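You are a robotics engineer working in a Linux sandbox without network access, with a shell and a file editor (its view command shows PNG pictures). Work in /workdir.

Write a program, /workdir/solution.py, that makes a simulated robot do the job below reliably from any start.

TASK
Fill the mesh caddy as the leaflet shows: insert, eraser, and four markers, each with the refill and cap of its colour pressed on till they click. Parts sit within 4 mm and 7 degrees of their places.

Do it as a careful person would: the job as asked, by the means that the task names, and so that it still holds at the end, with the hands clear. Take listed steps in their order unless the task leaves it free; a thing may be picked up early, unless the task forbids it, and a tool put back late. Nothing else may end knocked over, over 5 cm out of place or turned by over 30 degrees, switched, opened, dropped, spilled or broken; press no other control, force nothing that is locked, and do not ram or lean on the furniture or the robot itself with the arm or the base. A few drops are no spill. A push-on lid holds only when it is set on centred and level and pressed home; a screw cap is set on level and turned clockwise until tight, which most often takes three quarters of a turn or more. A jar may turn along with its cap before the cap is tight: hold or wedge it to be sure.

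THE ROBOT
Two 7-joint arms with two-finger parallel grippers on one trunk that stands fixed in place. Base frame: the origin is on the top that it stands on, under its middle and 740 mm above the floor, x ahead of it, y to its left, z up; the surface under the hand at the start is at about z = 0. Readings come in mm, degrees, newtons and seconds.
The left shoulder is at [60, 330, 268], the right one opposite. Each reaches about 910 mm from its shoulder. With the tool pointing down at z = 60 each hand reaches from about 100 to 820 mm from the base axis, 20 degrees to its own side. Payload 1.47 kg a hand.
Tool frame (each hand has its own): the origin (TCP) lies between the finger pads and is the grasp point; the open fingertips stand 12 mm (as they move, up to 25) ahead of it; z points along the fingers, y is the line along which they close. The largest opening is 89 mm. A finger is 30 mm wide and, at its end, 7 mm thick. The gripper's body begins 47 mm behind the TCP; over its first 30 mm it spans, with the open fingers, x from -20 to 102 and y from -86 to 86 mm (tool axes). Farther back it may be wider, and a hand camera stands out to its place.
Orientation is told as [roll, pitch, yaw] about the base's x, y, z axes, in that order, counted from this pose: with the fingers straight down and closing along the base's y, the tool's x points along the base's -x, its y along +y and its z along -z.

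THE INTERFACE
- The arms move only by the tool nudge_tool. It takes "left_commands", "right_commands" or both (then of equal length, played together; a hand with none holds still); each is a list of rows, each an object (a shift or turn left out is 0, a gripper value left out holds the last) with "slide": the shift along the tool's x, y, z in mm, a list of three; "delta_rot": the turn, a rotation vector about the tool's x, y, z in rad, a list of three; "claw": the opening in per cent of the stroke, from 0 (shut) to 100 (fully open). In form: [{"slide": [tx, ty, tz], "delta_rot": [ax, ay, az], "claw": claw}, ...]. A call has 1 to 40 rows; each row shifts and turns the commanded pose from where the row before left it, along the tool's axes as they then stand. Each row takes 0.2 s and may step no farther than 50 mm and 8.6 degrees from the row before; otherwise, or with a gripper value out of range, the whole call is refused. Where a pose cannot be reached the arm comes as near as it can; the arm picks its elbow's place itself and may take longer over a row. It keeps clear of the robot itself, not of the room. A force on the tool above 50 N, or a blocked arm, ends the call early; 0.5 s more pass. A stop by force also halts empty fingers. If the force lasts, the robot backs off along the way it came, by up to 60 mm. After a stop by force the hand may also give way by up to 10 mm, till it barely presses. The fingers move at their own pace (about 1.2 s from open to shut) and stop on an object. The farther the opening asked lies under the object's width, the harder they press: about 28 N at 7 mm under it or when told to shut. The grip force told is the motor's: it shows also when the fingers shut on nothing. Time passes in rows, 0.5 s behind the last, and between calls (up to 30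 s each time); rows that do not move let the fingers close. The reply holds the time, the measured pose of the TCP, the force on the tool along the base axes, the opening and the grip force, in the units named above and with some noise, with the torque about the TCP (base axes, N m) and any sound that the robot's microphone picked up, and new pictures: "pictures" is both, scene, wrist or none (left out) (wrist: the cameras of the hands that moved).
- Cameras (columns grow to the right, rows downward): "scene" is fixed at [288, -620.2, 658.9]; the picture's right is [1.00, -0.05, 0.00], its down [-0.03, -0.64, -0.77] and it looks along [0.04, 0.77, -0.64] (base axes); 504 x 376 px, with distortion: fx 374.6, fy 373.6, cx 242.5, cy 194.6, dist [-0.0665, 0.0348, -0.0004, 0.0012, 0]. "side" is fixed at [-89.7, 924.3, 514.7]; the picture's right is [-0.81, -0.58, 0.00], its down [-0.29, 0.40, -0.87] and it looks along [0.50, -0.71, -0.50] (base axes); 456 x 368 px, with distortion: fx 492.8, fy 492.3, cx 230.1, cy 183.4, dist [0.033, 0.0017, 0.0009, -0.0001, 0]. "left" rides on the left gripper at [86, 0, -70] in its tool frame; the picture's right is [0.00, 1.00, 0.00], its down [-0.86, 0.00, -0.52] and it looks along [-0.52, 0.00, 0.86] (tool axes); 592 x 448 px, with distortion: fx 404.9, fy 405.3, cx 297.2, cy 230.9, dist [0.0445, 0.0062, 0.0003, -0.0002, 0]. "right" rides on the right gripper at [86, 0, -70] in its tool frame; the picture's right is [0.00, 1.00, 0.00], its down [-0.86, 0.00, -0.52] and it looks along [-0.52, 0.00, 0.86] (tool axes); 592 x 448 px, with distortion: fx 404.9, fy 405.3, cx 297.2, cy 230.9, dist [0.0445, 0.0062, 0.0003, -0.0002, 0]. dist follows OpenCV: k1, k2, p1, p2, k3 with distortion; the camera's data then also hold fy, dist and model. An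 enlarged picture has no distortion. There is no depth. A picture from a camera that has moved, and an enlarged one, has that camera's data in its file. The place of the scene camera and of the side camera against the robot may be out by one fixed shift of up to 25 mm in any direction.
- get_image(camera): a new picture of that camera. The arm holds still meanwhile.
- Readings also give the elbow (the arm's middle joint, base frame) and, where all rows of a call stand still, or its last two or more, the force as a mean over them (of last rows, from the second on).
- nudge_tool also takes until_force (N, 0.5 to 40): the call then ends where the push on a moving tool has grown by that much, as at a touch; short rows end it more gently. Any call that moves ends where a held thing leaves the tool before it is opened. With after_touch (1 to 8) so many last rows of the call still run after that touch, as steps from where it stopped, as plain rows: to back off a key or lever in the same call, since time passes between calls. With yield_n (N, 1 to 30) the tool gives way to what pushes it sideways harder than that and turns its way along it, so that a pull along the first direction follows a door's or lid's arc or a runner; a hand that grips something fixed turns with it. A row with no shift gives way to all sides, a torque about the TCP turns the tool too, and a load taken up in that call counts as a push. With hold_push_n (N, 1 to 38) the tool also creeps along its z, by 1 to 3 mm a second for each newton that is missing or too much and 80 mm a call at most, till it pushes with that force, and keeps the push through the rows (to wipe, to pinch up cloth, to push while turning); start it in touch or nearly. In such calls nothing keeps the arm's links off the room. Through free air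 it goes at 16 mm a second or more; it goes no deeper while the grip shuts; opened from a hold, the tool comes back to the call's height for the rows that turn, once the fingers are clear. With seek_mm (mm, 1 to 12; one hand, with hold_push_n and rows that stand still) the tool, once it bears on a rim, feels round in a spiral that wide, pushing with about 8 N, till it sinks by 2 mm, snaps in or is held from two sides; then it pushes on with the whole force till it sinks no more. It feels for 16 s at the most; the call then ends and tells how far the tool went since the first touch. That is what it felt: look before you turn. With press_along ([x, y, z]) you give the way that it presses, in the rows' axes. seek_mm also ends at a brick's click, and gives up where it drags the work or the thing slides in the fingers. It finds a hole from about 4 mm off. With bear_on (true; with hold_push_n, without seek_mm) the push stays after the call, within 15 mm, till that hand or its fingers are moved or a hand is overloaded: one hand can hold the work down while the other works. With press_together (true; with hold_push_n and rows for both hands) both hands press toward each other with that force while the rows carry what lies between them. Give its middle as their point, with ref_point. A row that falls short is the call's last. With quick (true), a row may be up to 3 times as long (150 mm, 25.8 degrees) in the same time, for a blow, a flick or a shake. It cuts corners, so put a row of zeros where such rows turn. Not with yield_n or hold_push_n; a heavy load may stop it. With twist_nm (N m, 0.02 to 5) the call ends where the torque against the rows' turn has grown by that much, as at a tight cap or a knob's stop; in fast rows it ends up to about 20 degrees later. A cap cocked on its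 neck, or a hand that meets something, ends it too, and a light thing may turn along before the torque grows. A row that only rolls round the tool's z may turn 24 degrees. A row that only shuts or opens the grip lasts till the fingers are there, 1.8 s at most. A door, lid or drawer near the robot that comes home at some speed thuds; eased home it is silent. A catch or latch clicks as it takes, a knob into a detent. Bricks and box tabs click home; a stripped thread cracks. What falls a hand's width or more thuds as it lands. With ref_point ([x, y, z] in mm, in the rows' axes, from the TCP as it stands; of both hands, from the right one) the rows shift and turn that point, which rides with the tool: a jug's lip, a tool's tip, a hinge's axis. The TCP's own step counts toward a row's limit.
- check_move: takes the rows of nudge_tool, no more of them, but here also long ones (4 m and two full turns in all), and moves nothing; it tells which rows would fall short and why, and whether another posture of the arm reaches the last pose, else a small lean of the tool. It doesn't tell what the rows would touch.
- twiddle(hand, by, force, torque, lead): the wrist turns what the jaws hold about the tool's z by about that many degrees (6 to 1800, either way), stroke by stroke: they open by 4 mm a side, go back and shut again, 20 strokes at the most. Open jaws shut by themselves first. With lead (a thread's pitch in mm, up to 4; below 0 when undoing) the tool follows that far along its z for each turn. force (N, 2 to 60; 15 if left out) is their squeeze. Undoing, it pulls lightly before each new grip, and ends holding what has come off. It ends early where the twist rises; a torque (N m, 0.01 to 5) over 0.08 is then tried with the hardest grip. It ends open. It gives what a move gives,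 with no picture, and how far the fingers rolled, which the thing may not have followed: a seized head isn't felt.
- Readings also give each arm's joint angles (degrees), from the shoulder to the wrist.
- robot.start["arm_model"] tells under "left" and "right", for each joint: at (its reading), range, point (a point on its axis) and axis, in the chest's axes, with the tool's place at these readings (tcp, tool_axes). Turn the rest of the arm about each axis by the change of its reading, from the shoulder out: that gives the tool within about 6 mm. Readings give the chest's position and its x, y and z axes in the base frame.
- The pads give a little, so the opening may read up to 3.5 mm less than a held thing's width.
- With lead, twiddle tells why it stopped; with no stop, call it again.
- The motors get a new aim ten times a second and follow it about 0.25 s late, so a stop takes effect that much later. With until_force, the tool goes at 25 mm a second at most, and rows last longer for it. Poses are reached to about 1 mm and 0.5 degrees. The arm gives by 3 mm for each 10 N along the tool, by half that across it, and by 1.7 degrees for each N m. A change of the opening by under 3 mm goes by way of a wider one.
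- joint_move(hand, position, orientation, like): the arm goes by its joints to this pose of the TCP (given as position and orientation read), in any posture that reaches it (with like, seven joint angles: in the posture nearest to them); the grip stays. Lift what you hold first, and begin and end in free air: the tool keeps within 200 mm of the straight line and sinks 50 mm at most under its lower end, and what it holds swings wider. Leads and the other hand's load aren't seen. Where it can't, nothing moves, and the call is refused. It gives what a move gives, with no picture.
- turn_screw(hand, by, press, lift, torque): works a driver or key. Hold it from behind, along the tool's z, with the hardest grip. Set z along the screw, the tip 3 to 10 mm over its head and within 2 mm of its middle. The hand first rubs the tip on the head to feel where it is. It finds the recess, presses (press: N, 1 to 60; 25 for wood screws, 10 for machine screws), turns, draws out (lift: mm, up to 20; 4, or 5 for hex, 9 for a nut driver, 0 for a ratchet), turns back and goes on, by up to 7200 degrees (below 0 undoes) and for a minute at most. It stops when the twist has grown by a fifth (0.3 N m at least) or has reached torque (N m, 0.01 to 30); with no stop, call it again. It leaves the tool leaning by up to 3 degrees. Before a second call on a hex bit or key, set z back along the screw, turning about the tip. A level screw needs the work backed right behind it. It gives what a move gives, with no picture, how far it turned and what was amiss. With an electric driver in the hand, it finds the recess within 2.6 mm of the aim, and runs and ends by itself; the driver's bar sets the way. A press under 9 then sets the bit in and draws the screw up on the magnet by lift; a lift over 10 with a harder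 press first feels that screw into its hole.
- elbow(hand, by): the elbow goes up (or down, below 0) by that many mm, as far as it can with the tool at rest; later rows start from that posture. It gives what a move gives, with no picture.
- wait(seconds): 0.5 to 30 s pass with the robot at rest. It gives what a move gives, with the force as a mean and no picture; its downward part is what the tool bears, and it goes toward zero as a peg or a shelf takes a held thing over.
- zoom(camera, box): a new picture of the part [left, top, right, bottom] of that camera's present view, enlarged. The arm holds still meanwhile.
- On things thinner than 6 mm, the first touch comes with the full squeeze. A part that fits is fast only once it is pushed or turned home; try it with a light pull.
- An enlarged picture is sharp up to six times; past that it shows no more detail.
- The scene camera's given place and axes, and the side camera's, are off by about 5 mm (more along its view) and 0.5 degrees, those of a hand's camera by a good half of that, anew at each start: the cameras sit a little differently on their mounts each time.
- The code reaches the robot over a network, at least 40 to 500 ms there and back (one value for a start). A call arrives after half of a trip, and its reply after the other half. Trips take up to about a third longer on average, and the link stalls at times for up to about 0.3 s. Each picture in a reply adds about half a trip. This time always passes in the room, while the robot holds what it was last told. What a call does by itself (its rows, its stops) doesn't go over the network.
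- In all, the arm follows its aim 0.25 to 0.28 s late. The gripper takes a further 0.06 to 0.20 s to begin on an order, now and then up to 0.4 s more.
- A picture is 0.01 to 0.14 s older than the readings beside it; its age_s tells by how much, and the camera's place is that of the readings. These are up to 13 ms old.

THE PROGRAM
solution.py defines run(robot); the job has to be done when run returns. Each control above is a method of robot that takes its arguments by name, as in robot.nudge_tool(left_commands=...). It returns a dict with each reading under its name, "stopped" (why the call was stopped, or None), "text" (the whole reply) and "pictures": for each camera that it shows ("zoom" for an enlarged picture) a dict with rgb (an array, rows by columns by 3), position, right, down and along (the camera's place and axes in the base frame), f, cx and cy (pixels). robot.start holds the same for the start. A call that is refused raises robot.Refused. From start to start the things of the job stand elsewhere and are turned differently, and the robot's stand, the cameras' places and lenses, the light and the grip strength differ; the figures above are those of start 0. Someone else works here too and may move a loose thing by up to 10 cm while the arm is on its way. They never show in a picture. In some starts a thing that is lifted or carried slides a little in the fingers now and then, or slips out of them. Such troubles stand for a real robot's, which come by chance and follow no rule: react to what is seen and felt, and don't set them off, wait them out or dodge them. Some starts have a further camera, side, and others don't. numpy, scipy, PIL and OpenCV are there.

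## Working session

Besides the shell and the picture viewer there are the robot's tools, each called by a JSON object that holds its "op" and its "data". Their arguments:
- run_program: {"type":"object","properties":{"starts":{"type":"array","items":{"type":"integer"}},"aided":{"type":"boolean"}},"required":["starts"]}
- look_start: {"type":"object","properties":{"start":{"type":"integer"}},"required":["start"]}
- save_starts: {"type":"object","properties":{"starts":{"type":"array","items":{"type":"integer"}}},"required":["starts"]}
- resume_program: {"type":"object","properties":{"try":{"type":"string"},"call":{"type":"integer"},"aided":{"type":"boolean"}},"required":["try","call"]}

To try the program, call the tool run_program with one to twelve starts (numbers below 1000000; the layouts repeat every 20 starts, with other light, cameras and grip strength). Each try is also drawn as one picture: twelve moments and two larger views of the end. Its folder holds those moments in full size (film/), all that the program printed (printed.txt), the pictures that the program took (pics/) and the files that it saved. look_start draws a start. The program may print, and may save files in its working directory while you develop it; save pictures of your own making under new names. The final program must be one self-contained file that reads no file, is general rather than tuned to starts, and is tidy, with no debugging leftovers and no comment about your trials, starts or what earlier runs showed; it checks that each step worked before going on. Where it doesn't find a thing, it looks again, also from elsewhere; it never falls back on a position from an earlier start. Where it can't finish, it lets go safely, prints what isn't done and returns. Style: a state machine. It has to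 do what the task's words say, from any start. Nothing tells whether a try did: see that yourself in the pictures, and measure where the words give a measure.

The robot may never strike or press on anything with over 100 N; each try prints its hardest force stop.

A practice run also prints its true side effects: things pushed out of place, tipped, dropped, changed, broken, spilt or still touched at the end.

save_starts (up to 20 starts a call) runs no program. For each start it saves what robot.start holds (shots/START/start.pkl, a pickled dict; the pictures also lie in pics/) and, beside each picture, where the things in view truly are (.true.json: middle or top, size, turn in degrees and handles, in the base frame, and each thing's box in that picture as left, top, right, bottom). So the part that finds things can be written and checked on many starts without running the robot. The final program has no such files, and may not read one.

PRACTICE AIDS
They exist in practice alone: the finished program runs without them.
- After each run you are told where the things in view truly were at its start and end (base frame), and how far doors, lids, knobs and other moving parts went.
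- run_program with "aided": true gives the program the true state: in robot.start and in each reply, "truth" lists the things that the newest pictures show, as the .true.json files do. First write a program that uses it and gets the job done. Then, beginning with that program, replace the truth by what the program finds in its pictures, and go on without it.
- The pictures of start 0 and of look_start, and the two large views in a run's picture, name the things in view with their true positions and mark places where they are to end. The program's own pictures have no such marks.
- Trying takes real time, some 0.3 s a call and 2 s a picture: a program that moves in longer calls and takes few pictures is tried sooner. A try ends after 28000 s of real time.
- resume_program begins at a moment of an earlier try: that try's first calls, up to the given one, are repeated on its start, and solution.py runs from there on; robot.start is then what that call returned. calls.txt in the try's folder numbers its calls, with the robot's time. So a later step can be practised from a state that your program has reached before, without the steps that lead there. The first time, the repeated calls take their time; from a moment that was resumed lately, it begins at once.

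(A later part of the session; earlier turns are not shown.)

```bash
cd /workdir && cat src/p3_motion.py
```

```text
# ---------------------------------------------------------------------- arms

MAST = [Thing('mast', pose=frame(), pieces=[drum(50, [(0, 0), (55, 0)]), drum(42, [(55, 0), (92, 0)]),
                                            block(200, 56, 92, 116, 6, at=(-20, 0))]),
        Thing('mast', pose=frame([-8, 0, 100]) @ turn(Y, -14), pieces=[drum(22, [(0, 0), (800, 0)])])]
DESK_TOP = Thing('desk', pose=frame(), pieces=[block(3000, 3000, -50, 0)])
# Boxes stand in the back corners; the hand keeps out of them as far as its work allows.
BACK_CORNERS = Thing('corners', pose=frame(), pieces=[block(300, 500, 0, 95, at=(670, y)) for y in (-520, 520)])
SAFE_HEIGHT = 150
LINK_RADII = np.array([62, 58, 58, 62, 62] + [50, 46, 44, 44, 44, 44] + [52, 42, 42, 42.])
UPPER_ARM, FOREARM, WRIST = slice(0, 5), slice(5, 11), slice(11, 15)


class Arm:
    """Kinematics of one arm, for many postures at once."""

    def __init__(self, model, chest):
        self.zero, self.limits = np.array(model['at']), np.array(model['range'])
        self.points = apply(chest, np.array(model['point']))
        self.axes = unit(np.array(model['axis']) @ chest[:3, :3].T)
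        self.tool = chest @ from_axes(model['tcp'], *model['tool_axes'])
        self.shoulder = self.points[0]
        self.column = Thing('column', pose=frame(self.shoulder * [1, 1, 0]), pieces=[
            drum(66, [(0, 0), (15, 0)]), drum(48, [(15, 0), (self.shoulder[2], 0)])])
        # At rest the arm points outwards, with the tool down and well above the desk.
        self.rest = np.array([0., -10, 0, 110, 0, 80, 0])
        ahead = self.forward(self.rest[None])[0][0, :3, 3] - self.shoulder
        outward = 90 * np.sign(self.shoulder[1]) - np.degrees(np.arctan2(ahead[1], ahead[0]))
        self.rest[0] = outward * np.sign(self.axes[0, 2])

    def forward(self, postures):
        """The tool's poses, and a point on each joint's axis and its direction."""
        link = np.tile(np.eye(4), (len(postures), 1, 1))
        points, axes = [], []
        for point, axis, angle in zip(self.points, self.axes, np.radians(postures - self.zero).T):
            points.append(link[:, :3, :3] @ point + link[:, :3, 3])
            axes.append(link[:, :3, :3] @ axis)
            joint = np.tile(np.eye(4), (len(postures), 1, 1))
            joint[:, :3, :3] = Rotation.from_rotvec(np.outer(angle, axis)).as_matrix()
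            joint[:, :3, 3] = point - joint[:, :3, :3] @ point
            link = link @ joint
        return link @ self.tool, np.stack(points, 1), np.stack(axes, 1)

    def solve(self, poses, postures, rounds):
        """Postures that reach the poses with the third joint as given, and which of them do."""
        postures, free = postures.copy(), [0, 1, 3, 4, 5, 6]
        for _ in range(rounds):
            tools, points, axes = self.forward(postures)
            spin = poses[:, :3, :3] @ np.swapaxes(tools[:, :3, :3], 1, 2)
            error = np.c_[(poses - tools)[:, :3, 3] / 300, Rotation.from_matrix(spin).as_rotvec()]
            levers = np.cross(axes, tools[:, None, :3, 3] - points) / 300
            rates = np.concatenate([levers, axes], 2)[:, free]
            step = np.linalg.solve(rates @ np.swapaxes(rates, 1, 2) + 1e-3 * np.eye(6),
                                   rates @ error[..., None])[..., 0]
            step /= np.maximum(np.abs(step).max(1, keepdims=True) / 0.5, 1)
            postures[:, free] += np.degrees(step)
        postures[:, ::2] = (postures[:, ::2] + 180) % 360 - 180
        return postures, np.linalg.norm(error, axis=1) < 3e-3

    def seeds(self, poses):
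        """For each pose some elbow-up postures to start the search from."""
        styles = np.array([(0, -10, elbow, 120, *wrist, 0) for elbow in (0, -35, 35)
                           for wrist in ((0, 75), (140, -45))], float)
        poses = np.repeat(poses, len(styles), 0)
        postures = np.tile(styles, (len(poses) // len(styles), 1))
        wrist = poses[:, :3, 3] - 240 * poses[:, :3, 2] - self.shoulder
        bearing = np.degrees(np.arctan2(wrist[:, 1], wrist[:, 0]))
        postures[:, 0] = bearing * np.sign(self.axes[0, 2]) - postures[:, 2]
        tools, _, axes = self.forward(postures)
        sine = np.sum(np.cross(tools[:, :3, 1], poses[:, :3, 1]) * axes[:, 6], 1)
        postures[:, 6] = np.degrees(np.arctan2(sine, np.sum(tools[:, :3, 1] * poses[:, :3, 1], 1)))
        return postures, len(styles)

    def slack(self, postures):
        return np.minimum(postures - self.limits[:, 0], self.limits[:, 1] - postures).min(-1)

    def links(self, postures):
        """The tool's poses and the centres of the spheres that stand for the links."""
        tools, points, axes = self.forward(postures)
        shoulder, upper, elbow, wrist, flange = (points[:, i] for i in (0, 2, 3, 4, 6))
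        bend = wrist + axes[:, 4] * np.sum((elbow - wrist) * axes[:, 4], 1, keepdims=True)
        centres = [*np.linspace(shoulder, upper, 4), elbow, *np.linspace(bend, wrist, 7),
                   *np.linspace(flange - 105 * tools[:, :3, 2], flange - 15 * tools[:, :3, 2], 3)]
        return tools, np.stack(centres, 1)


def sphere_gap(centres, radii, others, other_radii):
    apart = np.linalg.norm(centres[..., :, None, :] - others[..., None, :, :], axis=-1)
    return (apart - radii[:, None] - other_radii).min((-1, -2))


# A path lists the poses of a tool on its way down: high, near and at the work.
Plan = namedtuple('Plan', 'cost posture path')


def paths_to(works, rise, spheres, slant=0, climb=30):
    """Paths down to the poses (n, 4, 4); the upper leg may slant along the tool."""
    near = works.copy()
    near[:, :3, 3] += rise
    lowest = (apply(near, spheres[:, :3])[..., 2] - spheres[:, 3]).min(-1, keepdims=True)
    high = near.copy()
    high[:, :3, 3] += np.maximum(SAFE_HEIGHT - lowest, climb) * (Z - slant * works[:, :3, 2] * [1, 1, 0])
    return np.stack([high, near, works], 1)


def swept(paths, gripper, load=None):
    """The centres and radii of the spheres along each path; a load counts down to the near pose."""
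    legs = [np.linspace(paths[:, i], paths[:, i + 1], 5, axis=1)[:, 1:] for i in range(paths.shape[1] - 1)]
    poses = np.concatenate([paths[:, :1], *legs], 1)
    sets = [(poses, gripper)] + ([] if load is None else [(poses[:, :5], load)])
    return (np.concatenate([apply(at, spheres[:, :3]).reshape(len(paths), -1, 3) for at, spheres in sets], 1),
            np.concatenate([np.tile(spheres[:, 3], at.shape[1]) for at, spheres in sets]))


def rows_between(start, end, step):
    """Rows for nudge_tool that lead in a straight line from one pose to the other."""
    way = untwist(inverse(start) @ end)
    count = int(np.ceil(max(np.linalg.norm(way[:3]) / step, np.linalg.norm(way[3:]) / 6, 1)))
    return [{'slide': (way[:3] @ turn(way[3:], i / count)[:3, :3] / count).tolist(),
             'delta_rot': np.radians(way[3:] / count).tolist()} for i in range(count)]


class Hand:
    """One arm with its gripper and camera."""

    def __init__(self, desk, side):
        self.desk, self.side = desk, side
        start = desk.readings
        self.arm = Arm(start['arm_model'][side],
                       from_axes(start['chest position'], *start['chest axes']))
        self.mirror = np.array([1, np.sign(self.arm.shoulder[1]), 1])
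        self.trim = np.eye(4)       # from the read pose to the one that the camera reports
        self.mount = np.eye(4)      # from the reported pose of the camera to its true one
        self.calibrated = False
        self.random = np.random.default_rng(0)
        self.aim = self.pose        # where the last order leads
        self.path = []              # the way by which the hand came down
        self.load, self.hold = None, None   # the thing in the fingers, its pose in the tool frame

    def read(self, name):
        return np.array(self.desk.readings[f'{self.side}_{name}'], float)

    @property
    def pose(self):
        rotation = Rotation.from_euler('xyz', self.read('orientation'), degrees=True)
        return frame(self.read('position'), rotation.as_matrix()) @ TOOL_DOWN @ self.trim

    @property
    def opening(self):
        return float(self.read('width'))

    @property
    def posture(self):
        return self.read('joint angles')

    @property
    def other(self):
        return next(hand for hand in self.desk.hands if hand is not self)

    def spheres(self):
        """The gripper and its load as rows of (x, y, z, radius) in the tool frame."""
        spheres = gripper_spheres(self.opening)
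        return np.vstack([self.load.spheres(self.hold), spheres]) if self.load else spheres

    def view(self, enlarged=1):
        """A picture with the arm at rest; it also tells where the tool is better than the readings do."""
        self.desk.call('wait', seconds=0.5)
        half = np.array(self.desk.robot.start['pictures'][self.side]['rgb'].shape[1::-1]) / 2
        box = np.r_[half - half / enlarged, half + half / enlarged].round().astype(int)
        reply = self.desk.robot.zoom(camera=self.side, box=box.tolist())
        view = View(reply['pictures']['zoom'], self)
        self.trim = self.trim @ inverse(self.pose) @ view.tool
        return view

    # Planning

    def robot_gap(self, postures, spheres, other_posture):
        """The least gap between the moving parts of this arm and the rest of the robot."""
        tools, links = self.arm.links(postures)
        hand, radii = apply(tools, spheres[:, :3]), spheres[:, 3]
        outer = np.concatenate([links[:, FOREARM.start:], hand], 1)
        outer_radii = np.r_[LINK_RADII[FOREARM.start:], radii]
        other_tool, other_links = self.other.arm.links(other_posture[None])
        other_body = self.other.spheres()[-BODY_SPHERES:]
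        return np.min([
            clearance([self.arm.column, *MAST], outer, outer_radii),
            clearance([self.other.arm.column], outer, outer_radii + 30),
            sphere_gap(outer[:, 5:], outer_radii[5:], links[:, :3], LINK_RADII[:3] - 8),
            sphere_gap(hand, radii, links[:, FOREARM], LINK_RADII[FOREARM]),
            sphere_gap(np.concatenate([links, hand[:, ::-3]], 1), np.r_[LINK_RADII, radii[::-3]] + 30,
                       np.concatenate([other_links, apply(other_tool, other_body[:, :3])], 1),
                       np.r_[LINK_RADII, other_body[:, 3] + 30])], 0)

    def crowding(self, paths, gripper, load=None, ignore=None, margin=1):
        """For each path a cost for passing close to things; infinite where it touches any."""
        centres, radii = swept(paths, gripper, load)
        middle = paths[..., :3, 3].mean((0, 1))
        span = np.linalg.norm(centres - middle, axis=-1).max() + 70
        gaps = np.array([clearance([thing], centres, radii, 40) for thing in (*self.desk.obstacles(ignore), *MAST)
                         if thing.distance(middle) < span] + [np.full(len(paths), 40)])
        costs = (np.sum(30 / (np.maximum(gaps, 0) + 2) - 30 / 42, 0)
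                 + 0.3 * (10 - clearance([BACK_CORNERS], centres, radii, 10)))
        return np.where((gaps.min(0) >= margin) & ((centres[..., 2] - radii).min(1) > 0.5), costs, np.inf)

    def plan(self, paths, costs, gripper, load=None, ignore=None, margin=1):
        """Plans for the paths (n, k, 4, 4) that the arm can follow without touching, cheapest first."""
        costs = costs + self.crowding(paths, gripper, load, ignore, margin)
        order, plans = np.argsort(costs)[:np.isfinite(costs).sum()], []
        while len(order) and len(plans) < 8:
            batch, order = order[:40], order[40:]
            plans += self.postures_for(paths[batch], costs[batch], gripper, self.desk.obstacles(ignore))
        return sorted(plans, key=lambda plan: plan.cost)

    def postures_for(self, paths, costs, gripper, obstacles):
        postures, styles = self.arm.seeds(paths[:, -1])
        rows = np.repeat(np.arange(len(paths)), styles)
        worst = np.zeros(len(rows))
        for stage in reversed(range(paths.shape[1])):
            first = stage == paths.shape[1] - 1
            solved, good = self.arm.solve(paths[rows, stage], postures, 22 if first else 9)
            good &= (self.arm.slack(solved) > 5) & (first | (np.abs(solved - postures).max(1) < 50))
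            rows, postures, worst = rows[good], solved[good], worst[good]
            if not len(rows):
                return []
            links = self.arm.links(postures)[1]
            room = np.minimum(clearance(obstacles, links, LINK_RADII),
                              (links[..., 2] - LINK_RADII).min(1))
            gap = self.robot_gap(postures, gripper, self.other.arm.rest)
            strain = (200 / np.maximum(room, 1) + 100 / (np.maximum(gap, 0) + 4)
                      + 60 / self.arm.slack(postures) + 0.06 * np.abs(postures[:, 2])
                      + 0.02 * np.abs(postures[:, 4]) + 60 / (np.abs(postures[:, 5]) + 5)
                      + 150 / np.maximum(np.abs(postures[:, 3]) - 20, 1))
            good = (room > 8) & (gap > 2)
            rows, postures, worst = rows[good], postures[good], np.maximum(worst, strain)[good]
            if not len(rows):
                return []
        total = costs[rows] + worst + 0.01 * np.abs(postures - self.posture).sum(1)
        best = [min(np.flatnonzero(rows == row), key=total.__getitem__) for row in np.unique(rows)]
        return [Plan(total[i], postures[i], paths[rows[i]]) for i in best]

    def room(self, postures):
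        """For each posture the gaps to the things and to the robot, less those wanted in a sweep."""
        (tools, links), spheres = self.arm.links(postures), self.spheres()
        to_things = clearance([*self.desk.obstacles(), DESK_TOP, BACK_CORNERS],
                              np.concatenate([links, apply(tools, spheres[:, :3])], 1),
                              np.r_[LINK_RADII, spheres[:, 3]])
        return np.c_[to_things - 30, self.robot_gap(postures, spheres, self.other.posture) - 12]

    def sweep_is_free(self, start, end, least):
        """Whether the joints can turn evenly from one posture to the other."""
        postures = np.linspace(start, end, int(np.abs(end - start).max() / 3) + 3)
        track = self.arm.forward(postures)[0][:, :3, 3]
        chord = unit(track[-1] - track[0])
        swing = np.linalg.norm(track - track[0] - np.outer((track - track[0]) @ chord, chord), axis=1)
        return (swing.max() < 170 and track[:, 2].min() > min(track[0, 2], track[-1, 2]) - 35
                and np.all(self.room(postures) >= least))

    def route(self, goal, direct):
        """Postures that lead to the goal by free sweeps, or None."""
        start, random = self.posture, self.random
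        least = np.minimum(self.room(np.array([start, goal])).min(0) - 2, 0)
        if direct and self.sweep_is_free(start, goal, least):
            return [goal]
        for spread in np.linspace(5, 40, 120):
            stops = np.linspace(start, goal, random.integers(3, 5))
            stops[1:-1] += random.normal(0, spread, 7) * [1, 1, 0.3, 1, 0.5, 1, 0.5]
            if (self.arm.slack(stops[1:-1]).min() > 5 and self.room(stops[1:-1]).min() > 0
                    and all(self.sweep_is_free(*leg, least) for leg in zip(stops, stops[1:]))):
                return list(stops[1:])
        return None

    # Moving

    def travel(self, plans):
        """Go to the high end of the first of the plans that the robot accepts."""
        self.withdraw()
        for plan, direct in ((plan, direct) for direct in (True, False, False) for plan in plans[:6]):
            route = self.route(plan.posture, direct)
            if route is None:
                continue
            try:
                for posture in route[:-1]:
                    self.swing(self.arm.forward(posture[None])[0][0], posture)
                self.swing(plan.path[0], plan.posture)
            except self.desk.robot.Refused:
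                continue
            if self.can_follow(plan.path):
                self.path = plan.path
                return
        raise Trouble(f'the {self.side} arm finds no way to the work')

    def visit(self, poses, costs, margin=1):
        """Go to the best of the poses; to a low one from above."""
        paths = paths_to(poses, 0, self.spheres(), climb=0)[:, :2]
        self.travel(self.plan(paths, costs, self.spheres(), margin=margin))
        if self.path[0][2, 3] > self.path[1][2, 3] + 1:
            self.slide(self.path[1])

    def parked(self):
        return np.abs(self.posture - self.arm.rest)[:2].max() < 15

    def park(self):
        if not self.parked():
            rests = np.array([np.r_[self.arm.rest[:6], roll] for roll in (self.posture[6] * 0.9, 0)])
            poses = self.arm.forward(rests)[0]
            self.travel([Plan(0, rest, pose[None]) for rest, pose in zip(rests, poses)])

    def swing(self, pose, posture):
        orientation = Rotation.from_matrix((pose @ TOOL_DOWN)[:3, :3]).as_euler('xyz', degrees=True)
        reply = self.desk.call('joint_move', hand=self.side, position=pose[:3, 3].tolist(),
                               orientation=orientation.tolist(), like=posture.tolist())
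        self.aim = self.pose if reply['stopped'] else pose
        if reply['stopped']:
            raise Trouble(f'the {self.side} arm was stopped on its way')

    def nudge(self, rows, **options):
        return self.desk.call('nudge_tool', **{f'{self.side}_commands': rows}, **options)

    def can_follow(self, path):
        rows = [row for start, end in zip(path, path[1:]) for row in rows_between(start, end, 20)]
        return len(rows) <= 1 or 'would fall short' not in self.desk.robot.check_move(
            **{f'{self.side}_commands': rows})['text']

    def slide(self, target, step=25, guard=None, lead=(0, 0, 0)):
        """Move straight to the target; False if a touch of `guard` newtons ended the move.

        `lead` is added to the order to make up for the arm's giving way.
        """
        rows = rows_between(self.aim, frame(lead) @ target, step)
        options = {'until_force': guard} if guard else {}
        for first in range(0, len(rows), 40):
            reply = self.nudge(rows[first:first + 40], **options)
            if 'out of reach' in reply['text'] or (reply['stopped'] and not guard):
                self.aim = self.pose
                raise Trouble(f'the {self.side} hand was held up')
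            if reply['stopped']:
                way = unit(target[:3, 3] - self.aim[:3, 3])
                self.aim = frame(way * (way @ (self.pose - target)[:3, 3])) @ target
                return False
        self.aim = target
        return True

    def settle(self, points, tolerance=0.4):
        """Take out the arm's error, as measured at points of the tool frame.

        The arm ignores tiny orders, so each correction goes by way of a short rise.
        """
        up = 2 * self.aim[2, :3]
        for _ in range(6):
            if np.abs((apply(self.aim, points) - apply(self.pose, points)) * [1, 1, 0.5]).max() < tolerance:
                return
            error = 0.7 * untwist(inverse(self.pose) @ self.aim)
            self.nudge([{'slide': (error[:3] + up).tolist(), 'delta_rot': np.radians(error[3:]).tolist()},
                        {'slide': (-up).tolist()}])

    def open_to(self, opening):
        if abs(opening - self.opening) > 1:
            self.nudge([{'claw': float(np.clip(100 * opening / FULL_OPENING, 0, 100))}])

    def rise(self, height):
        """Go straight up until nothing of the hand and its load is under that height."""
        spheres = self.spheres()
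        lift = height - (apply(self.aim, spheres[:, :3])[:, 2] - spheres[:, 3]).min()
        if lift > 2:
            self.slide(frame(lift * Z) @ self.aim)

    def withdraw(self):
        """Go back up the way that the hand came down."""
        path, self.path = self.path, []
        for pose, step in reversed(list(zip(path, (20, 8)))):
            if pose[2, 3] > self.aim[2, 3] + 1:
                self.slide(pose, step)
```

```bash
cd /workdir && cat src/p4_desk.py
```

```text
# ---------------------------------------------------------------------- desk

# Rounds of camera places with the spots that they look at, for the left hand.
STATIONS = [
    [((330, 440, 440), (330, 440, 0)), ((360, 170, 440), (380, 170, 0)), ((270, 100, 430), (200, 100, 0))],
    [((230, 170, 400), (90, 170, 0)), ((240, 500, 400), (130, 470, 0))],
    [((350, 60, 440), (520, 60, 0)), ((420, 430, 440), (520, 430, 0)), ((330, 560, 440), (330, 660, 0))],
]
# What stands in for the things that have not been found yet.
UNSEEN = Thing('unseen', pose=frame([400, 0, 0]), pieces=[block(600, 1400, 0, 140)])
UNSEEN_LEAFLET = Thing('unseen', pose=frame([700, 0, 0]), pieces=[block(300, 1400, 0, 270)])


def camera_poses(position, spot, pan=0):
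    """Tool poses that put the camera there, looking at or beside the spot, for each roll of the picture."""
    first = along(position, unit(np.subtract(spot, position)), X)
    return np.array([first @ turn(Z, roll) for roll in range(0, 360, 15)]) @ turn(Y, pan) @ inverse(CAMERA_ON_TOOL)


class Desk:
    """The robot's hands and latest readings, and what is known of the things on the desk."""

    def __init__(self, robot):
        self.robot, self.readings, self.sounds = robot, robot.start, []
        self.hands = [Hand(self, side) for side in ('left', 'right')]
        self.leaflet, self.rack = Thing('leaflet', 'white'), Thing('rack', 'white')
        self.caddy, self.insert = Thing('caddy', 'black'), Thing('insert', 'black')
        self.eraser = Thing('eraser', 'yellow')
        self.barrels, self.refills, self.caps = (
            [Thing(kind, colour) for colour in COLOURS] for kind in ROUND)
        black, red, blue, green = self.refills
        # In the order of the search: each thing found helps to tell the later ones.
        self.things = [self.leaflet, self.caddy, self.insert, self.eraser, *self.caps, *self.barrels,
                       red, self.rack, green, blue, black]
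        self.seats = {}         # what a thing sits in, and its pose there
        self.last_poses = {}    # where lost things were
        self.doubtful = set()   # lying caps whose open end is not known yet
        self.views = []         # the pictures of the latest survey

    def call(self, control, **arguments):
        self.readings = getattr(self.robot, control)(**arguments)
        if self.readings.get('heard'):
            self.sounds.append(str(self.readings['heard']))
        return self.readings

    # What is known

    def known(self, ignore=None):
        return [thing for thing in self.things if thing.pose is not None and thing is not ignore]

    def unknown(self):
        loads = [hand.load for hand in self.hands]
        return [thing for thing in self.things
                if thing.pose is None and thing not in self.seats and thing not in loads]

    def missing(self):
        return [thing for thing in self.unknown() if thing not in (self.leaflet, self.rack)]

    def obstacles(self, ignore=None):
        return (self.known(ignore) + [UNSEEN] * bool(self.missing())
                + [UNSEEN_LEAFLET] * (self.leaflet.pose is None))

    def scenery(self, thing):
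        """What may hide the thing or stand behind it in a picture."""
        return [*self.known(thing), *MAST, *(hand.arm.column for hand in self.hands)]

    def riders(self, thing, pose=np.eye(4)):
        """Copies of all that sits in the thing, posed in its frame."""
        return [copy for rider, (base, seat) in self.seats.items() if base is thing
                for copy in (rider.at(pose @ seat), *self.riders(rider, pose @ seat))]

    def put(self, thing, pose):
        """Note a thing's pose, or None for one that is lost or taken; what sits in it goes along."""
        if pose is None and thing.pose is not None:
            self.last_poses[thing] = thing.pose
        if pose is not None and thing in self.seats:
            base = self.seats[thing][0]
            self.seats[thing] = base, inverse(base.pose) @ pose
        thing.pose = pose
        for rider, (base, seat) in list(self.seats.items()):
            if base is thing:
                self.put(rider, None if pose is None else pose @ seat)

    def seat(self, thing, base, pose):
        self.seats[thing] = base, pose
        self.put(thing, base.pose @ pose)

    def unseat(self, thing):
        self.seats.pop(thing, None)
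        self.put(thing, None)

    def free_poses(self, thing):
        """Poses in which the thing could rest as it does now, on the most open parts of the desk."""
        spots = np.mgrid[240:421:20, -460:461:20, :1].reshape(3, -1).T
        room = clearance(self.scenery(thing), spots[:, None] + 20 * Z, 0, 140)
        poses = np.array([frame(spot) for spot in spots])
        best = distinct(thing, poses, room - 0.05 * np.abs(spots[:, 1]), 3, 100)
        here = frame(-thing.centre * [1, 1, 0]) @ thing.pose
        return [poses[i] @ turn(Z, yaw) @ here for i in best for yaw in (0, 45, -45, 90, -90, 135, -135, 180)]

    # Looking

    def review(self, view):
        """Correct the poses of the loose things that the view shows; return those that are gone."""
        gone = []
        for thing in self.known(self.leaflet):
            if thing not in self.seats and unit(view.pose[:3, 3] - thing.centre)[2] > 0.4:
                trial, match = follow(thing, view, self.scenery(thing))
                change = np.abs(apply(trial.pose - thing.pose, thing.vertices)).max()
                if match.share > SEEN and match.support < LOST:
                    gone.append(thing)
                elif match.share > SEEN and match.support > FOUND and view.hand.calibrated and change > 2.5:
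                    self.put(thing, trial.pose)
        for thing in gone:
            self.put(thing, None)
        return gone

    def hints(self, thing):
        standing = [refill for refill in self.refills
                    if refill.pose is not None and refill.upright and refill not in self.seats]
        if thing is self.leaflet:
            return leaflet_poses()
        if thing is self.rack and standing:
            return rack_poses(standing[0])
        if thing.kind == 'refill' and self.rack.pose is not None:
            return slot_poses(self.rack)
        if thing in self.last_poses and thing.kind not in ROUND:
            return poses_around(thing.at(self.last_poses[thing]), 112, 7, 42, 6)
        return ()

    def search(self, views, needed):
        for thing in 2 * self.unknown():
            if thing.pose is None:
                pose, quality = find(thing, views, self.scenery(thing), self.hints(thing), self.riders(thing))
                if quality > needed:
                    self.put(thing, pose)
                    self.doubtful.discard(thing)
                    if thing.kind == 'cap' and not thing.upright:
                        self.doubtful.add(thing)

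    def look(self, hand):
        """Look from where the hand is; it is a trouble if something has been moved."""
        view = hand.view()
        gone = self.review(view)
        if gone:
            self.search([view], SURE)
            raise Trouble(f'the {gone[0].name} is not where it was')
        return view

    def survey(self):
        """Look over the desk from above, and from further places as long as something is missing."""
        self.views = []
        for stations in STATIONS:
            for hand in sorted((hand for hand in self.hands if not hand.load), key=Hand.parked):
                hand.other.park()
                hand.open_to(FULL_OPENING)
                for position, spot in np.array(stations) * hand.mirror:
                    poses = camera_poses(position, spot)
                    hand.visit(poses, 8 * np.abs(poses[:, 0, 1]))
                    self.views.append(hand.view())
                    self.review(self.views[-1])
            self.search(self.views, FOUND)
            if not self.missing():
                return
        raise Trouble(f'the {self.missing()[0].name} is nowhere to be seen')

    def circle(self, hand, spot, sights, slopes, enlarged=1):
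        """Views of a spot from differing sides; `sights` lists their distances and pans."""
        hand.other.park()
        hand.open_to(FULL_OPENING)
        views, rays = [], [Z] + [Z + slope * heading(yaw) for slope in slopes for yaw in range(0, 360, 45)]
        for distance, pan in sights:
            poses = np.vstack([camera_poses(spot + distance * unit(ray), spot, pan) for ray in rays])
            taken = np.array([view.tool for view in views]).reshape(-1, 1, 4, 4)
            alike = (np.sum(taken[..., :3, :3] * poses[:, :3, :3], (-1, -2)) + 1) / 4
            hand.visit(poses, 25 * np.sum(alike ** 4, 0) + 10 * (1 + poses[:, 2, 2]), margin=35)
            views.append(self.look(hand) if hand.calibrated and enlarged == 1 else hand.view(enlarged))
        hand.withdraw()
        return views

    def calibrate(self, hand):
        """Find how the camera sits on the hand, from near and far views of the insert's holes."""
        views = self.circle(hand, self.insert.point(0, 0, INSERT_HEIGHT),
                            [(290, 19), (185, -10), (185, 10), (290, -19), (185, 0), (185, 0)], (0.35, 0.7))
        trial, others = self.insert.at(self.insert.pose), self.scenery(self.insert)
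        fit([trial], views, others, [16, 10, 6, 4, 3, 3, 3], hand=hand)
        if min(view.match(trial, others, 1.2).support for view in views) < FOUND:
            hand.mount = np.eye(4)
            self.put(self.caddy if self.insert in self.seats else self.insert, None)
            raise Trouble(f'the views of the {hand.side} camera do not agree')
        hand.calibrated = True
        for view in self.views:
            if view.hand is hand:
                self.review(view)
        if self.caddy.pose is not None:
            self.put(self.insert, trial.pose)

    def measure_caddy(self, hand):
        """Find exactly where the caddy is; a big load will hide it from the camera."""
        views = self.circle(hand, self.caddy.centre, 3 * [(280, 0)], (0.25,))
        if self.refine(self.caddy, views, NEARLY_STILL).support < FOUND:
            self.put(self.caddy, None)
            raise Trouble('the caddy is not where it was')

    def examine(self, hand, cap):
        """Tell the closed end of a lying cap from the open one by its bevel."""
        views = self.circle(hand, cap.centre, 3 * [(200, 0)], (0.25, 0.5), enlarged=3)
        others, ways = self.scenery(cap), [cap.pose, cap.pose @ frame(CAP_HEIGHT * Z) @ turn(X, 180)]
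        trials = [[cap.at(pose) for _ in views] for pose in ways]
        for copies in trials:
            for trial, view in zip(copies, views):
                fit([trial], [view], others, view.reaches(trial, 5), LYING_STILL)
        supports = [np.mean([view.match(trial, others, 1.2).support for trial, view in zip(copies, views)])
                    for copies in trials]
        if max(supports) < LOST:
            self.put(cap, None)
            raise Trouble(f'the {cap.name} is not where it was')
        self.put(cap, ways[np.argmax(supports)])
        self.doubtful.remove(cap)

    def refine(self, thing, views, spread):
        """Fit a thing closely to the views; return how well the last one bears it out."""
        trial, others = thing.at(thing.pose), self.scenery(thing)
        fit([trial], views, others, views[-1].reaches(trial, 1.5 * spread[0]), spread)
        match = views[-1].match(trial, others)
        if match.support > FOUND:
            self.put(thing, trial.pose)
        return match

    def refine_hold(self, view):
        """See how the load sits in the fingers now; return how far it has slid or swung, in mm."""
        load, held, others = view.load, view.load.pose, self.scenery(None)
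        pivot = view.tool @ frame((fingertip(view.hand.opening) - 10) * Z)

        def fitted(pose, spread):
            load.pose = pose
            fit([load], [view], others, view.reaches(load, 4), spread, pivot)
            return view.match(load, others, 3).support, load.pose

        def change(pose):
            return np.linalg.norm(apply(pose - held, load.vertices), axis=1).max()

        support, pose = fitted(held, GRIPPED)
        if support < FOUND or change(pose) > 2:
            slides = np.mgrid[-15:16:3, :1, -9:22:3, :1, -40:41:4, :1].reshape(6, -1).T
            poses = pivot @ np.array([twist(slide) for slide in slides]) @ inverse(pivot) @ held
            starts = [held, *poses[distinct(load, poses, likeness(view, load, poses), 6, 4)]]
            tries = [(support, pose), *(fitted(start, SLIDING) for start in starts)]
            support, pose = max(tries, key=lambda result: result[0] - 0.01 * change(result[1]))
        load.pose = pose if support > LOST else held
        view.hand.hold = inverse(view.tool) @ load.pose
        return change(load.pose)
```

```bash
cd /workdir && cat src/p5_job.py
```

```text
# ----------------------------------------------------------------------- job

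# width: between the pads. upright, lying: where along the part the pads take it, as a
# height and its growth with the tool's lean. entry: how far over its seat it first meets
# what takes it. inside: how far over its seat it is surely in. drops: how far over its
# seat it may be let go to keep the fingers clear. play: the step of a search for the hole.
Handling = namedtuple('Handling', 'width upright lying entry inside drops play')
HANDLING = {
    'insert': Handling(46, (38, 15), None, 40, 28, (2, 4, 6, 10), 0.8),
    'barrel': Handling(20.5, (62, 11), (54, 30), 52, 38, (0, 4, 10, 20), 2),
    'refill': Handling(16.4, (67.7, 5), (76, 0), 66, 54, (0, 10, 25), 1.3),
    'cap': Handling(22.2, (25, 0), (12, 21), 38, 12, (0,), 1.5),
    'eraser': Handling(50, (18, 10), None, 20, 4, (), 1),
}
CLICKING = ('refill', 'cap')
FINGER_ROOM, LIFT, HOVER = 10, 45, 6
HARDEST_PUSH = 20
MOST_SETBACKS = 8
# Where to try next after meeting a rim, in steps of the play along the tool's x and y.
SEARCH = [(0, 0), (0, 0), (1, 0), (-1, 0), (0, 1), (0, -1), (2, 0), (-2, 0), (1, 1), (-1, -1), (1, -1), (-1, 1)]

Step = namedtuple('Step', 'part base seat')


def spins(part):
    """The turns about its axis that leave a part looking the same."""
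    return np.array([turn(Z, angle) for angle in range(0, 360, 15 if part.kind in ROUND else 180)])


def gripper_around(part):
    """The spheres of the gripper, both shut on the part and opened from it."""
    width = HANDLING[part.kind].width
    return np.vstack([gripper_spheres(width)[:-BODY_SPHERES], gripper_spheres(width + FINGER_ROOM)])


def grasps(part):
    """The ways to take a part, cheapest first: a cost, the tool's pose on it, and its spins.

    The tool leans in the plane of the pads; a lean below 0 brings the camera lower.
    """
    handling = HANDLING[part.kind]
    tool = TOOL_DOWN @ frame(-fingertip(handling.width) * Z)
    if part.upright:
        for cost, lean in ((0, 0), (2, -15), (4, 15), (5, -30), (9, 30), (10, -45), (16, 45), (18, -60)):
            height = np.dot(handling.upright, [1, abs(np.sin(np.radians(lean)))])
            yield cost, frame(height * Z) @ turn(Y, lean) @ tool, spins(part)
    elif handling.lying:
        for cost, lean in ((0, -40), (1, -50), (2, -30), (3, -60), (6, -75), (10, -90), (16, 90), (16, 75)):
            side = np.sign(lean)
            corner = [-side * (handling.width / 2 - 1.5), 0,
                      np.dot(handling.lying, [1, abs(np.sin(np.radians(lean)))])]
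            spin = inverse(part.pose) @ along(part.pose[:3, 3], part.axis, side * Z)
            yield cost, frame(corner) @ turn(Y, lean) @ tool @ frame(-side * PAD_HALF_WIDTH * X), spin[None]


def landings(step):
    """The poses, in the frame of its base, in which a part may be let go, with their costs."""
    if step.part.kind != 'eraser':
        return [(3 * drop, frame(drop * Z) @ step.seat) for drop in HANDLING[step.part.kind].drops]
    # The gripper has to lean away from the markers: the outer edge is set down first.
    edge = frame(-step.part.size[1] / 2 * Y)
    return [(roll - 16, step.seat @ frame(2 * Y) @ edge @ turn(X, roll) @ inverse(edge))
            for roll in (16, 19, 22, 26)]


class Job:
    """The state machine: each state is a method that returns the next state."""

    def __init__(self, robot):
        desk = self.desk = Desk(robot)
        self.stages = [
            [Step(desk.insert, desk.caddy, frame([0, COMPARTMENT_Y, CADDY_FLOOR]))],
            [Step(barrel, desk.insert, frame(x * X)) for barrel, x in zip(desk.barrels, HOLES)],
            [Step(refill, barrel, frame((BARREL_LENGTH - REFILL_COLLAR) * Z))
             for refill, barrel in zip(desk.refills, desk.barrels)],
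            [Step(cap, barrel, frame(BARREL_SHOULDER * Z)) for cap, barrel in zip(desk.caps, desk.barrels)],
            [Step(desk.eraser, desk.caddy, frame([0, TRAY_Y, CADDY_FLOOR]))],
        ]
        self.done = set()
        self.setbacks = 0       # since the last step was done
        self.step = self.hand = self.plans = None
        self.planned = None     # the part's pose for which the plans were made
        self.grasp = None       # the tool's pose in the frame of the part to be taken
        self.aside = None       # where the part is to be laid for a better grasp, if it has to be
        self.landing = None     # the part's pose in the frame of its base when it is let go
        self.misses = 0         # how often the part has met a rim
        self.clicked = False

    def run(self):
        state = self.begin
        while state:
            try:
                state = state()
            except (Trouble, self.desk.robot.Refused) as trouble:
                print(f'Setback: {trouble}.')
                self.setbacks += 1
                state = self.recover if self.setbacks <= MOST_SETBACKS else self.give_up

    # Plans

    def plan_taking(self, hand, part, grasp, turns):
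        gripper, load = gripper_around(part), part.spheres(inverse(grasp))
        works = part.pose @ turns @ grasp
        paths = [paths_to(works, LIFT * Z, np.vstack([gripper, load]), slant) for slant in (0, 1.2)]
        return hand.plan(np.vstack(paths), np.repeat([0., 3], len(works)), gripper, load, part)

    def paths_to_seat(self, step, hold, poses):
        """The tool's paths for poses of the part in the frame of its base."""
        rise = HANDLING[step.part.kind].entry + HOVER - (poses[:, 2, 3] - step.seat[2, 3]).clip(0, 25)
        works = step.base.pose @ poses @ inverse(hold)
        return paths_to(works, np.outer(rise, step.base.axis), step.part.spheres(hold))

    def plan_seating(self, hand, step, hold):
        costs, poses = zip(*landings(step))
        turns = spins(step.part)
        paths = self.paths_to_seat(step, hold, np.vstack([pose @ turns for pose in poses]))
        return hand.plan(paths, np.repeat(costs, len(turns)), gripper_around(step.part),
                         step.part.spheres(hold), step.part)

    def plan_putting(self, hand, part, hold, pose):
        turns, drops = spins(part), np.array([0, 4, 10])
        works = np.vstack([frame(drop * Z) @ pose @ turns @ inverse(hold) for drop in drops])
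        gripper, load = gripper_around(part), part.spheres(hold)
        return hand.plan(paths_to(works, LIFT * Z, np.vstack([gripper, load])),
                         np.repeat(5. * drops, len(turns)), gripper, load, part)

    def best_way(self, step, aside=None):
        """The hand and the plans for taking the part so that it can be seated or laid aside, or None."""
        best, least = None, np.inf
        for hand in sorted(self.desk.hands, key=lambda hand: -step.part.centre[1] * hand.mirror[1]):
            for cost, grasp, turns in grasps(step.part):
                cost += 0.02 * np.linalg.norm(step.part.centre - hand.arm.shoulder)
                taking = cost + 20 < least and self.plan_taking(hand, step.part, grasp, turns)
                if taking and cost + taking[0].cost + 10 < least:
                    onward = (self.plan_seating(hand, step, inverse(grasp)) if aside is None
                              else self.plan_putting(hand, step.part, inverse(grasp), aside))
                    if onward and cost + taking[0].cost + onward[0].cost < least:
                        best, least = (hand, taking, aside), cost + taking[0].cost + onward[0].cost
        return best

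    def way_round(self, step):
        """A way to lay the part aside where it can then be taken and seated, or None."""
        part, pose = step.part, step.part.pose
        for aside in self.desk.free_poses(part):
            part.pose = aside
            onward = self.best_way(step)
            part.pose = pose
            way = onward and self.best_way(step, aside)
            if way:
                return way
        return None

    def open_steps(self):
        """What is left of the first unfinished stage, the seats that are hardest to reach first."""
        for stage in self.stages:
            steps = [step for step in stage if step.part not in self.done]
            if steps:
                side = sum(step.part.centre[1] for step in steps)
                shoulder = self.desk.hands[int(side < 0)].arm.shoulder
                return sorted(steps, key=lambda step: -np.linalg.norm((step.base.pose @ step.seat)[:3, 3] - shoulder))
        return []

    # Checks

    def holds_part(self):
        return abs(self.hand.opening - HANDLING[self.step.part.kind].width) < 4.5

    def check_grip(self):
        if not self.holds_part():
            raise Trouble(f'the {self.step.part.name} is not in the fingers')

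    def height_over_seat(self):
        seat = self.step.base.pose @ self.step.seat
        return (self.hand.pose @ self.hand.hold - seat)[:3, 3] @ self.step.base.axis

    def come_down(self, pose):
        if not self.hand.slide(pose, 5, guard=5):
            raise Trouble(f'the {self.hand.side} hand met something on its way down')

    def let_go(self):
        """Lower the part until it touches something, and leave it there."""
        hand = self.hand
        high = hand.aim
        with suppress(Trouble):
            hand.slide(frame(-high[2, 3] * Z) @ high, 5, guard=3)
        hand.open_to(hand.opening + FINGER_ROOM)
        hand.load = None
        hand.slide(high)

    # States

    def begin(self):
        for hand in self.desk.hands:
            hand.rise(290)
        return self.survey

    def survey(self):
        self.desk.survey()
        return self.resume()

    def choose(self):
        """Pick the next part, the hand for it and the way to take it."""
        if self.desk.missing():
            return self.survey
        steps = self.open_steps()
        if not steps:
            return self.finish
        for self.step in steps:
            if self.step.part in self.desk.doubtful:
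                return self.examine
        for planner, self.step in product((self.best_way, self.way_round), steps):
            way = planner(self.step)
            if way:
                (self.hand, self.plans, self.aside), self.planned = way, self.step.part.pose
                if self.uncalibrated():
                    return self.calibrate
                return self.measure if self.step.base is self.desk.caddy else self.approach
        raise Trouble(f'there is no way to take and seat the {steps[0].part.name}')

    def uncalibrated(self):
        """The hands whose cameras have to be calibrated now, while the insert's holes are free."""
        return [hand for hand in self.desk.hands
                if not hand.calibrated and (hand is self.hand or self.desk.insert in self.done)]

    def calibrate(self):
        for hand in self.uncalibrated():
            self.desk.calibrate(hand)
        return self.choose

    def examine(self):
        cap = self.step.part
        self.hand = max(self.desk.hands, key=lambda hand: cap.centre[1] * hand.mirror[1])
        self.desk.examine(self.hand, cap)
        return self.choose

    def measure(self):
        self.desk.measure_caddy(self.hand)
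        return self.approach

    def approach(self):
        """Come down to just over the part and see exactly where it is."""
        hand, part = self.hand, self.step.part
        hand.other.park()
        hand.travel(self.plans)
        hand.open_to(HANDLING[part.kind].width + FINGER_ROOM)
        planned, path = self.planned, hand.path
        views = [self.desk.look(hand)]
        self.come_down((part.pose @ inverse(planned) @ path)[1])
        views.append(self.desk.look(hand))
        if self.desk.refine(part, views, NEARLY_STILL).support < FOUND:
            self.desk.unseat(part)
            raise Trouble(f'the {part.name} is not where it was')
        self.grasp = inverse(planned) @ path[-1]
        hand.path = part.pose @ inverse(planned) @ path
        if np.isinf(hand.crowding(hand.path[None], gripper_around(part), ignore=part, margin=0)[0]):
            raise Trouble(f'there is too little room around the {part.name}')
        return self.grip

    def grip(self):
        hand, part = self.hand, self.step.part
        work = hand.path[-1]
        self.come_down(work + 0.2 * (hand.path[1] - work))
        hand.settle(fingertip(hand.opening) * Z[None])
        if not hand.slide(work, 2, guard=4) and hand.pose[2, 3] - work[2, 3] > 3:
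            raise Trouble(f'the fingers met something at the {part.name}')
        hand.open_to(0)
        self.check_grip()
        # The pads centre and align the part; only the error in their plane remains.
        error = untwist(inverse(hand.pose) @ work) * [1, 0, 1, 0, 1, 0]
        hand.load, hand.hold = part, twist(error) @ inverse(self.grasp)
        resting = part in self.desk.seats and part.kind in CLICKING
        self.desk.unseat(part)
        self.misses, self.clicked = 0, False
        self.desk.sounds.clear()
        return self.press if resting else self.lift

    def lift(self):
        self.hand.withdraw()
        self.check_grip()
        return self.carry if self.aside is None else self.put_down

    def carry(self):
        hand, step = self.hand, self.step
        hand.other.park()
        hand.travel(self.plan_seating(hand, step, hand.hold))
        self.check_grip()
        self.landing = inverse(step.base.pose) @ hand.path[-1] @ hand.hold
        self.sight()
        self.come_down(hand.path[1] + 0.5 * (hand.path[0] - hand.path[1]))
        self.sight()
        self.come_down(hand.path[1])
        return self.align

    def sight(self):
        """See how the part sits in the fingers and where its base is, and lay the path anew."""
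        hand, step = self.hand, self.step
        self.check_grip()
        view = self.desk.look(hand)
        if self.desk.refine_hold(view) > 4:
            raise Trouble(f'the {step.part.name} has slid in the fingers')
        if step.base is self.desk.caddy:
            match = confirm(step.base, view, self.desk.scenery(step.base), 3)[1]
        else:
            match = self.desk.refine(step.base, [view], NEARLY_STILL)
        if match.share > 0.15 and match.support < LOST:
            self.desk.put(self.desk.caddy, None)
            raise Trouble(f'the {step.base.name} is not where it was')
        paths = self.paths_to_seat(step, hand.hold, self.landing[None])
        if np.isinf(hand.crowding(paths, gripper_around(step.part), margin=-1)[0]):
            raise Trouble(f'there is too little room to seat the {step.part.name} as it is held')
        hand.path = paths[0]

    def align(self):
        """Bring the part exactly over its seat."""
        hand, part = self.hand, self.step.part
        self.sight()
        sideways = unit(hand.aim[:3, 1] * [1, 1, 0])
        offset = np.dot(SEARCH[self.misses], [np.cross(sideways, Z), sideways])
        hand.path = frame(HANDLING[part.kind].play * offset) @ hand.path
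        hand.slide(hand.path[1], 5)
        ends = np.outer([-1, 1], [0 if part.kind in ROUND else part.size[0] / 2, 0, 0])
        hand.settle(apply(hand.hold, ends))
        return self.lower

    def lower(self):
        """Feel the part into its seat."""
        hand, part = self.hand, self.step.part
        handling, (_, near, work) = HANDLING[part.kind], hand.path
        way = work - near
        inside = near + way * min((handling.entry + HOVER - handling.inside) / np.linalg.norm(way), 1)
        self.desk.sounds.clear()
        if hand.slide(inside, 1, guard=3):
            hand.slide(work, 2, guard=3)
        self.check_grip()
        if hand.aim[2, 3] > inside[2, 3] + 2:
            hand.slide(near, 5)
            self.misses += 1
            if self.misses == len(SEARCH):
                self.misses = 0
                raise Trouble(f'the {part.name} does not go into the {self.step.base.name}')
            return self.align
        reaches_seat = self.landing[2, 3] < self.step.seat[2, 3] + 1
        return self.press if part.kind in CLICKING and reaches_seat else self.release

    def press(self):
        """Push the part down by small steps, and straight, until it clicks."""
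        hand, down = self.hand, -self.step.base.axis
        for _ in range(25):
            self.clicked = any(word in sound for sound in self.desk.sounds for word in ('snap', 'click'))
            if self.clicked or -hand.read('ft_force') @ down > HARDEST_PUSH or self.height_over_seat() < -5:
                break
            drift = (hand.aim - hand.pose)[:3, 3]
            hand.slide(frame(down) @ hand.aim, lead=0.7 * (drift - down * (drift @ down)))
        hand.slide(frame(down * (down @ (hand.pose - hand.aim)[:3, 3])) @ hand.aim, 2)
        return self.release

    def release(self):
        hand, step = self.hand, self.step
        hand.open_to(HANDLING[step.part.kind].width + FINGER_ROOM)
        hand.load = None
        self.desk.seat(step.part, step.base, step.seat)
        hand.slide(frame(LIFT * step.base.axis) @ hand.aim, 5)
        return self.inspect

    def inspect(self):
        """See whether the part sits as it should."""
        hand, step = self.hand, self.step
        part, view = step.part, self.desk.look(hand)
        hand.withdraw()
        if self.desk.refine(part, [view], JUST_SEATED).support < FOUND and not self.clicked:
            self.desk.unseat(part)
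            raise Trouble(f'the {part.name} is not in the {step.base.name}')
        error = untwist(inverse(step.seat) @ self.desk.seats[part][1])
        if not (self.clicked if part.kind in CLICKING else error[2] < 3 and np.abs(error[3:]).max() < 5):
            raise Trouble(f'the {part.name} is not home in the {step.base.name}')
        self.desk.seat(part, step.base, step.seat)
        self.done.add(part)
        self.setbacks = 0
        return self.choose

    def recover(self):
        """Get clear of the work and find out what the setback has left behind."""
        hand = self.hand
        if hand:
            if hand.load and not self.holds_part():
                hand.load = None
            if not hand.load:
                hand.open_to(HANDLING[self.step.part.kind].width + FINGER_ROOM)
            hand.withdraw()
        return self.survey if self.desk.missing() else self.resume()

    def resume(self):
        """After a setback a marker's part is tried again as it is held, but not for ever."""
        if not (self.hand and self.hand.load):
            return self.choose
        again = self.aside is None and self.step.base is not self.desk.caddy and self.setbacks % 3
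        return self.carry if again else self.put_down

    def put_down(self):
        """Lay the part aside, or else set it down where it was taken."""
        hand, part = self.hand, self.step.part
        origin = self.desk.last_poses[part] if self.aside is None else self.aside
        hand.other.park()
        hand.travel(self.plan_putting(hand, part, hand.hold, origin))
        self.come_down(hand.path[1])
        hand.settle(hand.hold[None, :3, 3])
        hand.slide(hand.path[2], 2, guard=3)
        hand.open_to(HANDLING[part.kind].width + FINGER_ROOM)
        hand.load = None
        self.desk.put(part, origin)
        hand.withdraw()
        return self.choose

    def finish(self):
        for hand in self.desk.hands:
            hand.park()
        print('The caddy is filled.')

    def give_up(self):
        """Let go of any part as gently as can be, and get the hands clear."""
        for action in (self.put_down, self.let_go):
            if self.hand and self.hand.load:
                with suppress(Trouble, self.desk.robot.Refused):
                    action()
        for hand in self.desk.hands:
            with suppress(Trouble, self.desk.robot.Refused):
                hand.park()
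        left = [step.part.name for stage in self.stages for step in stage if step.part not in self.done]
        print(f'Not done: {", ".join(left)}.')


def run(robot):
    Job(robot).run()
```

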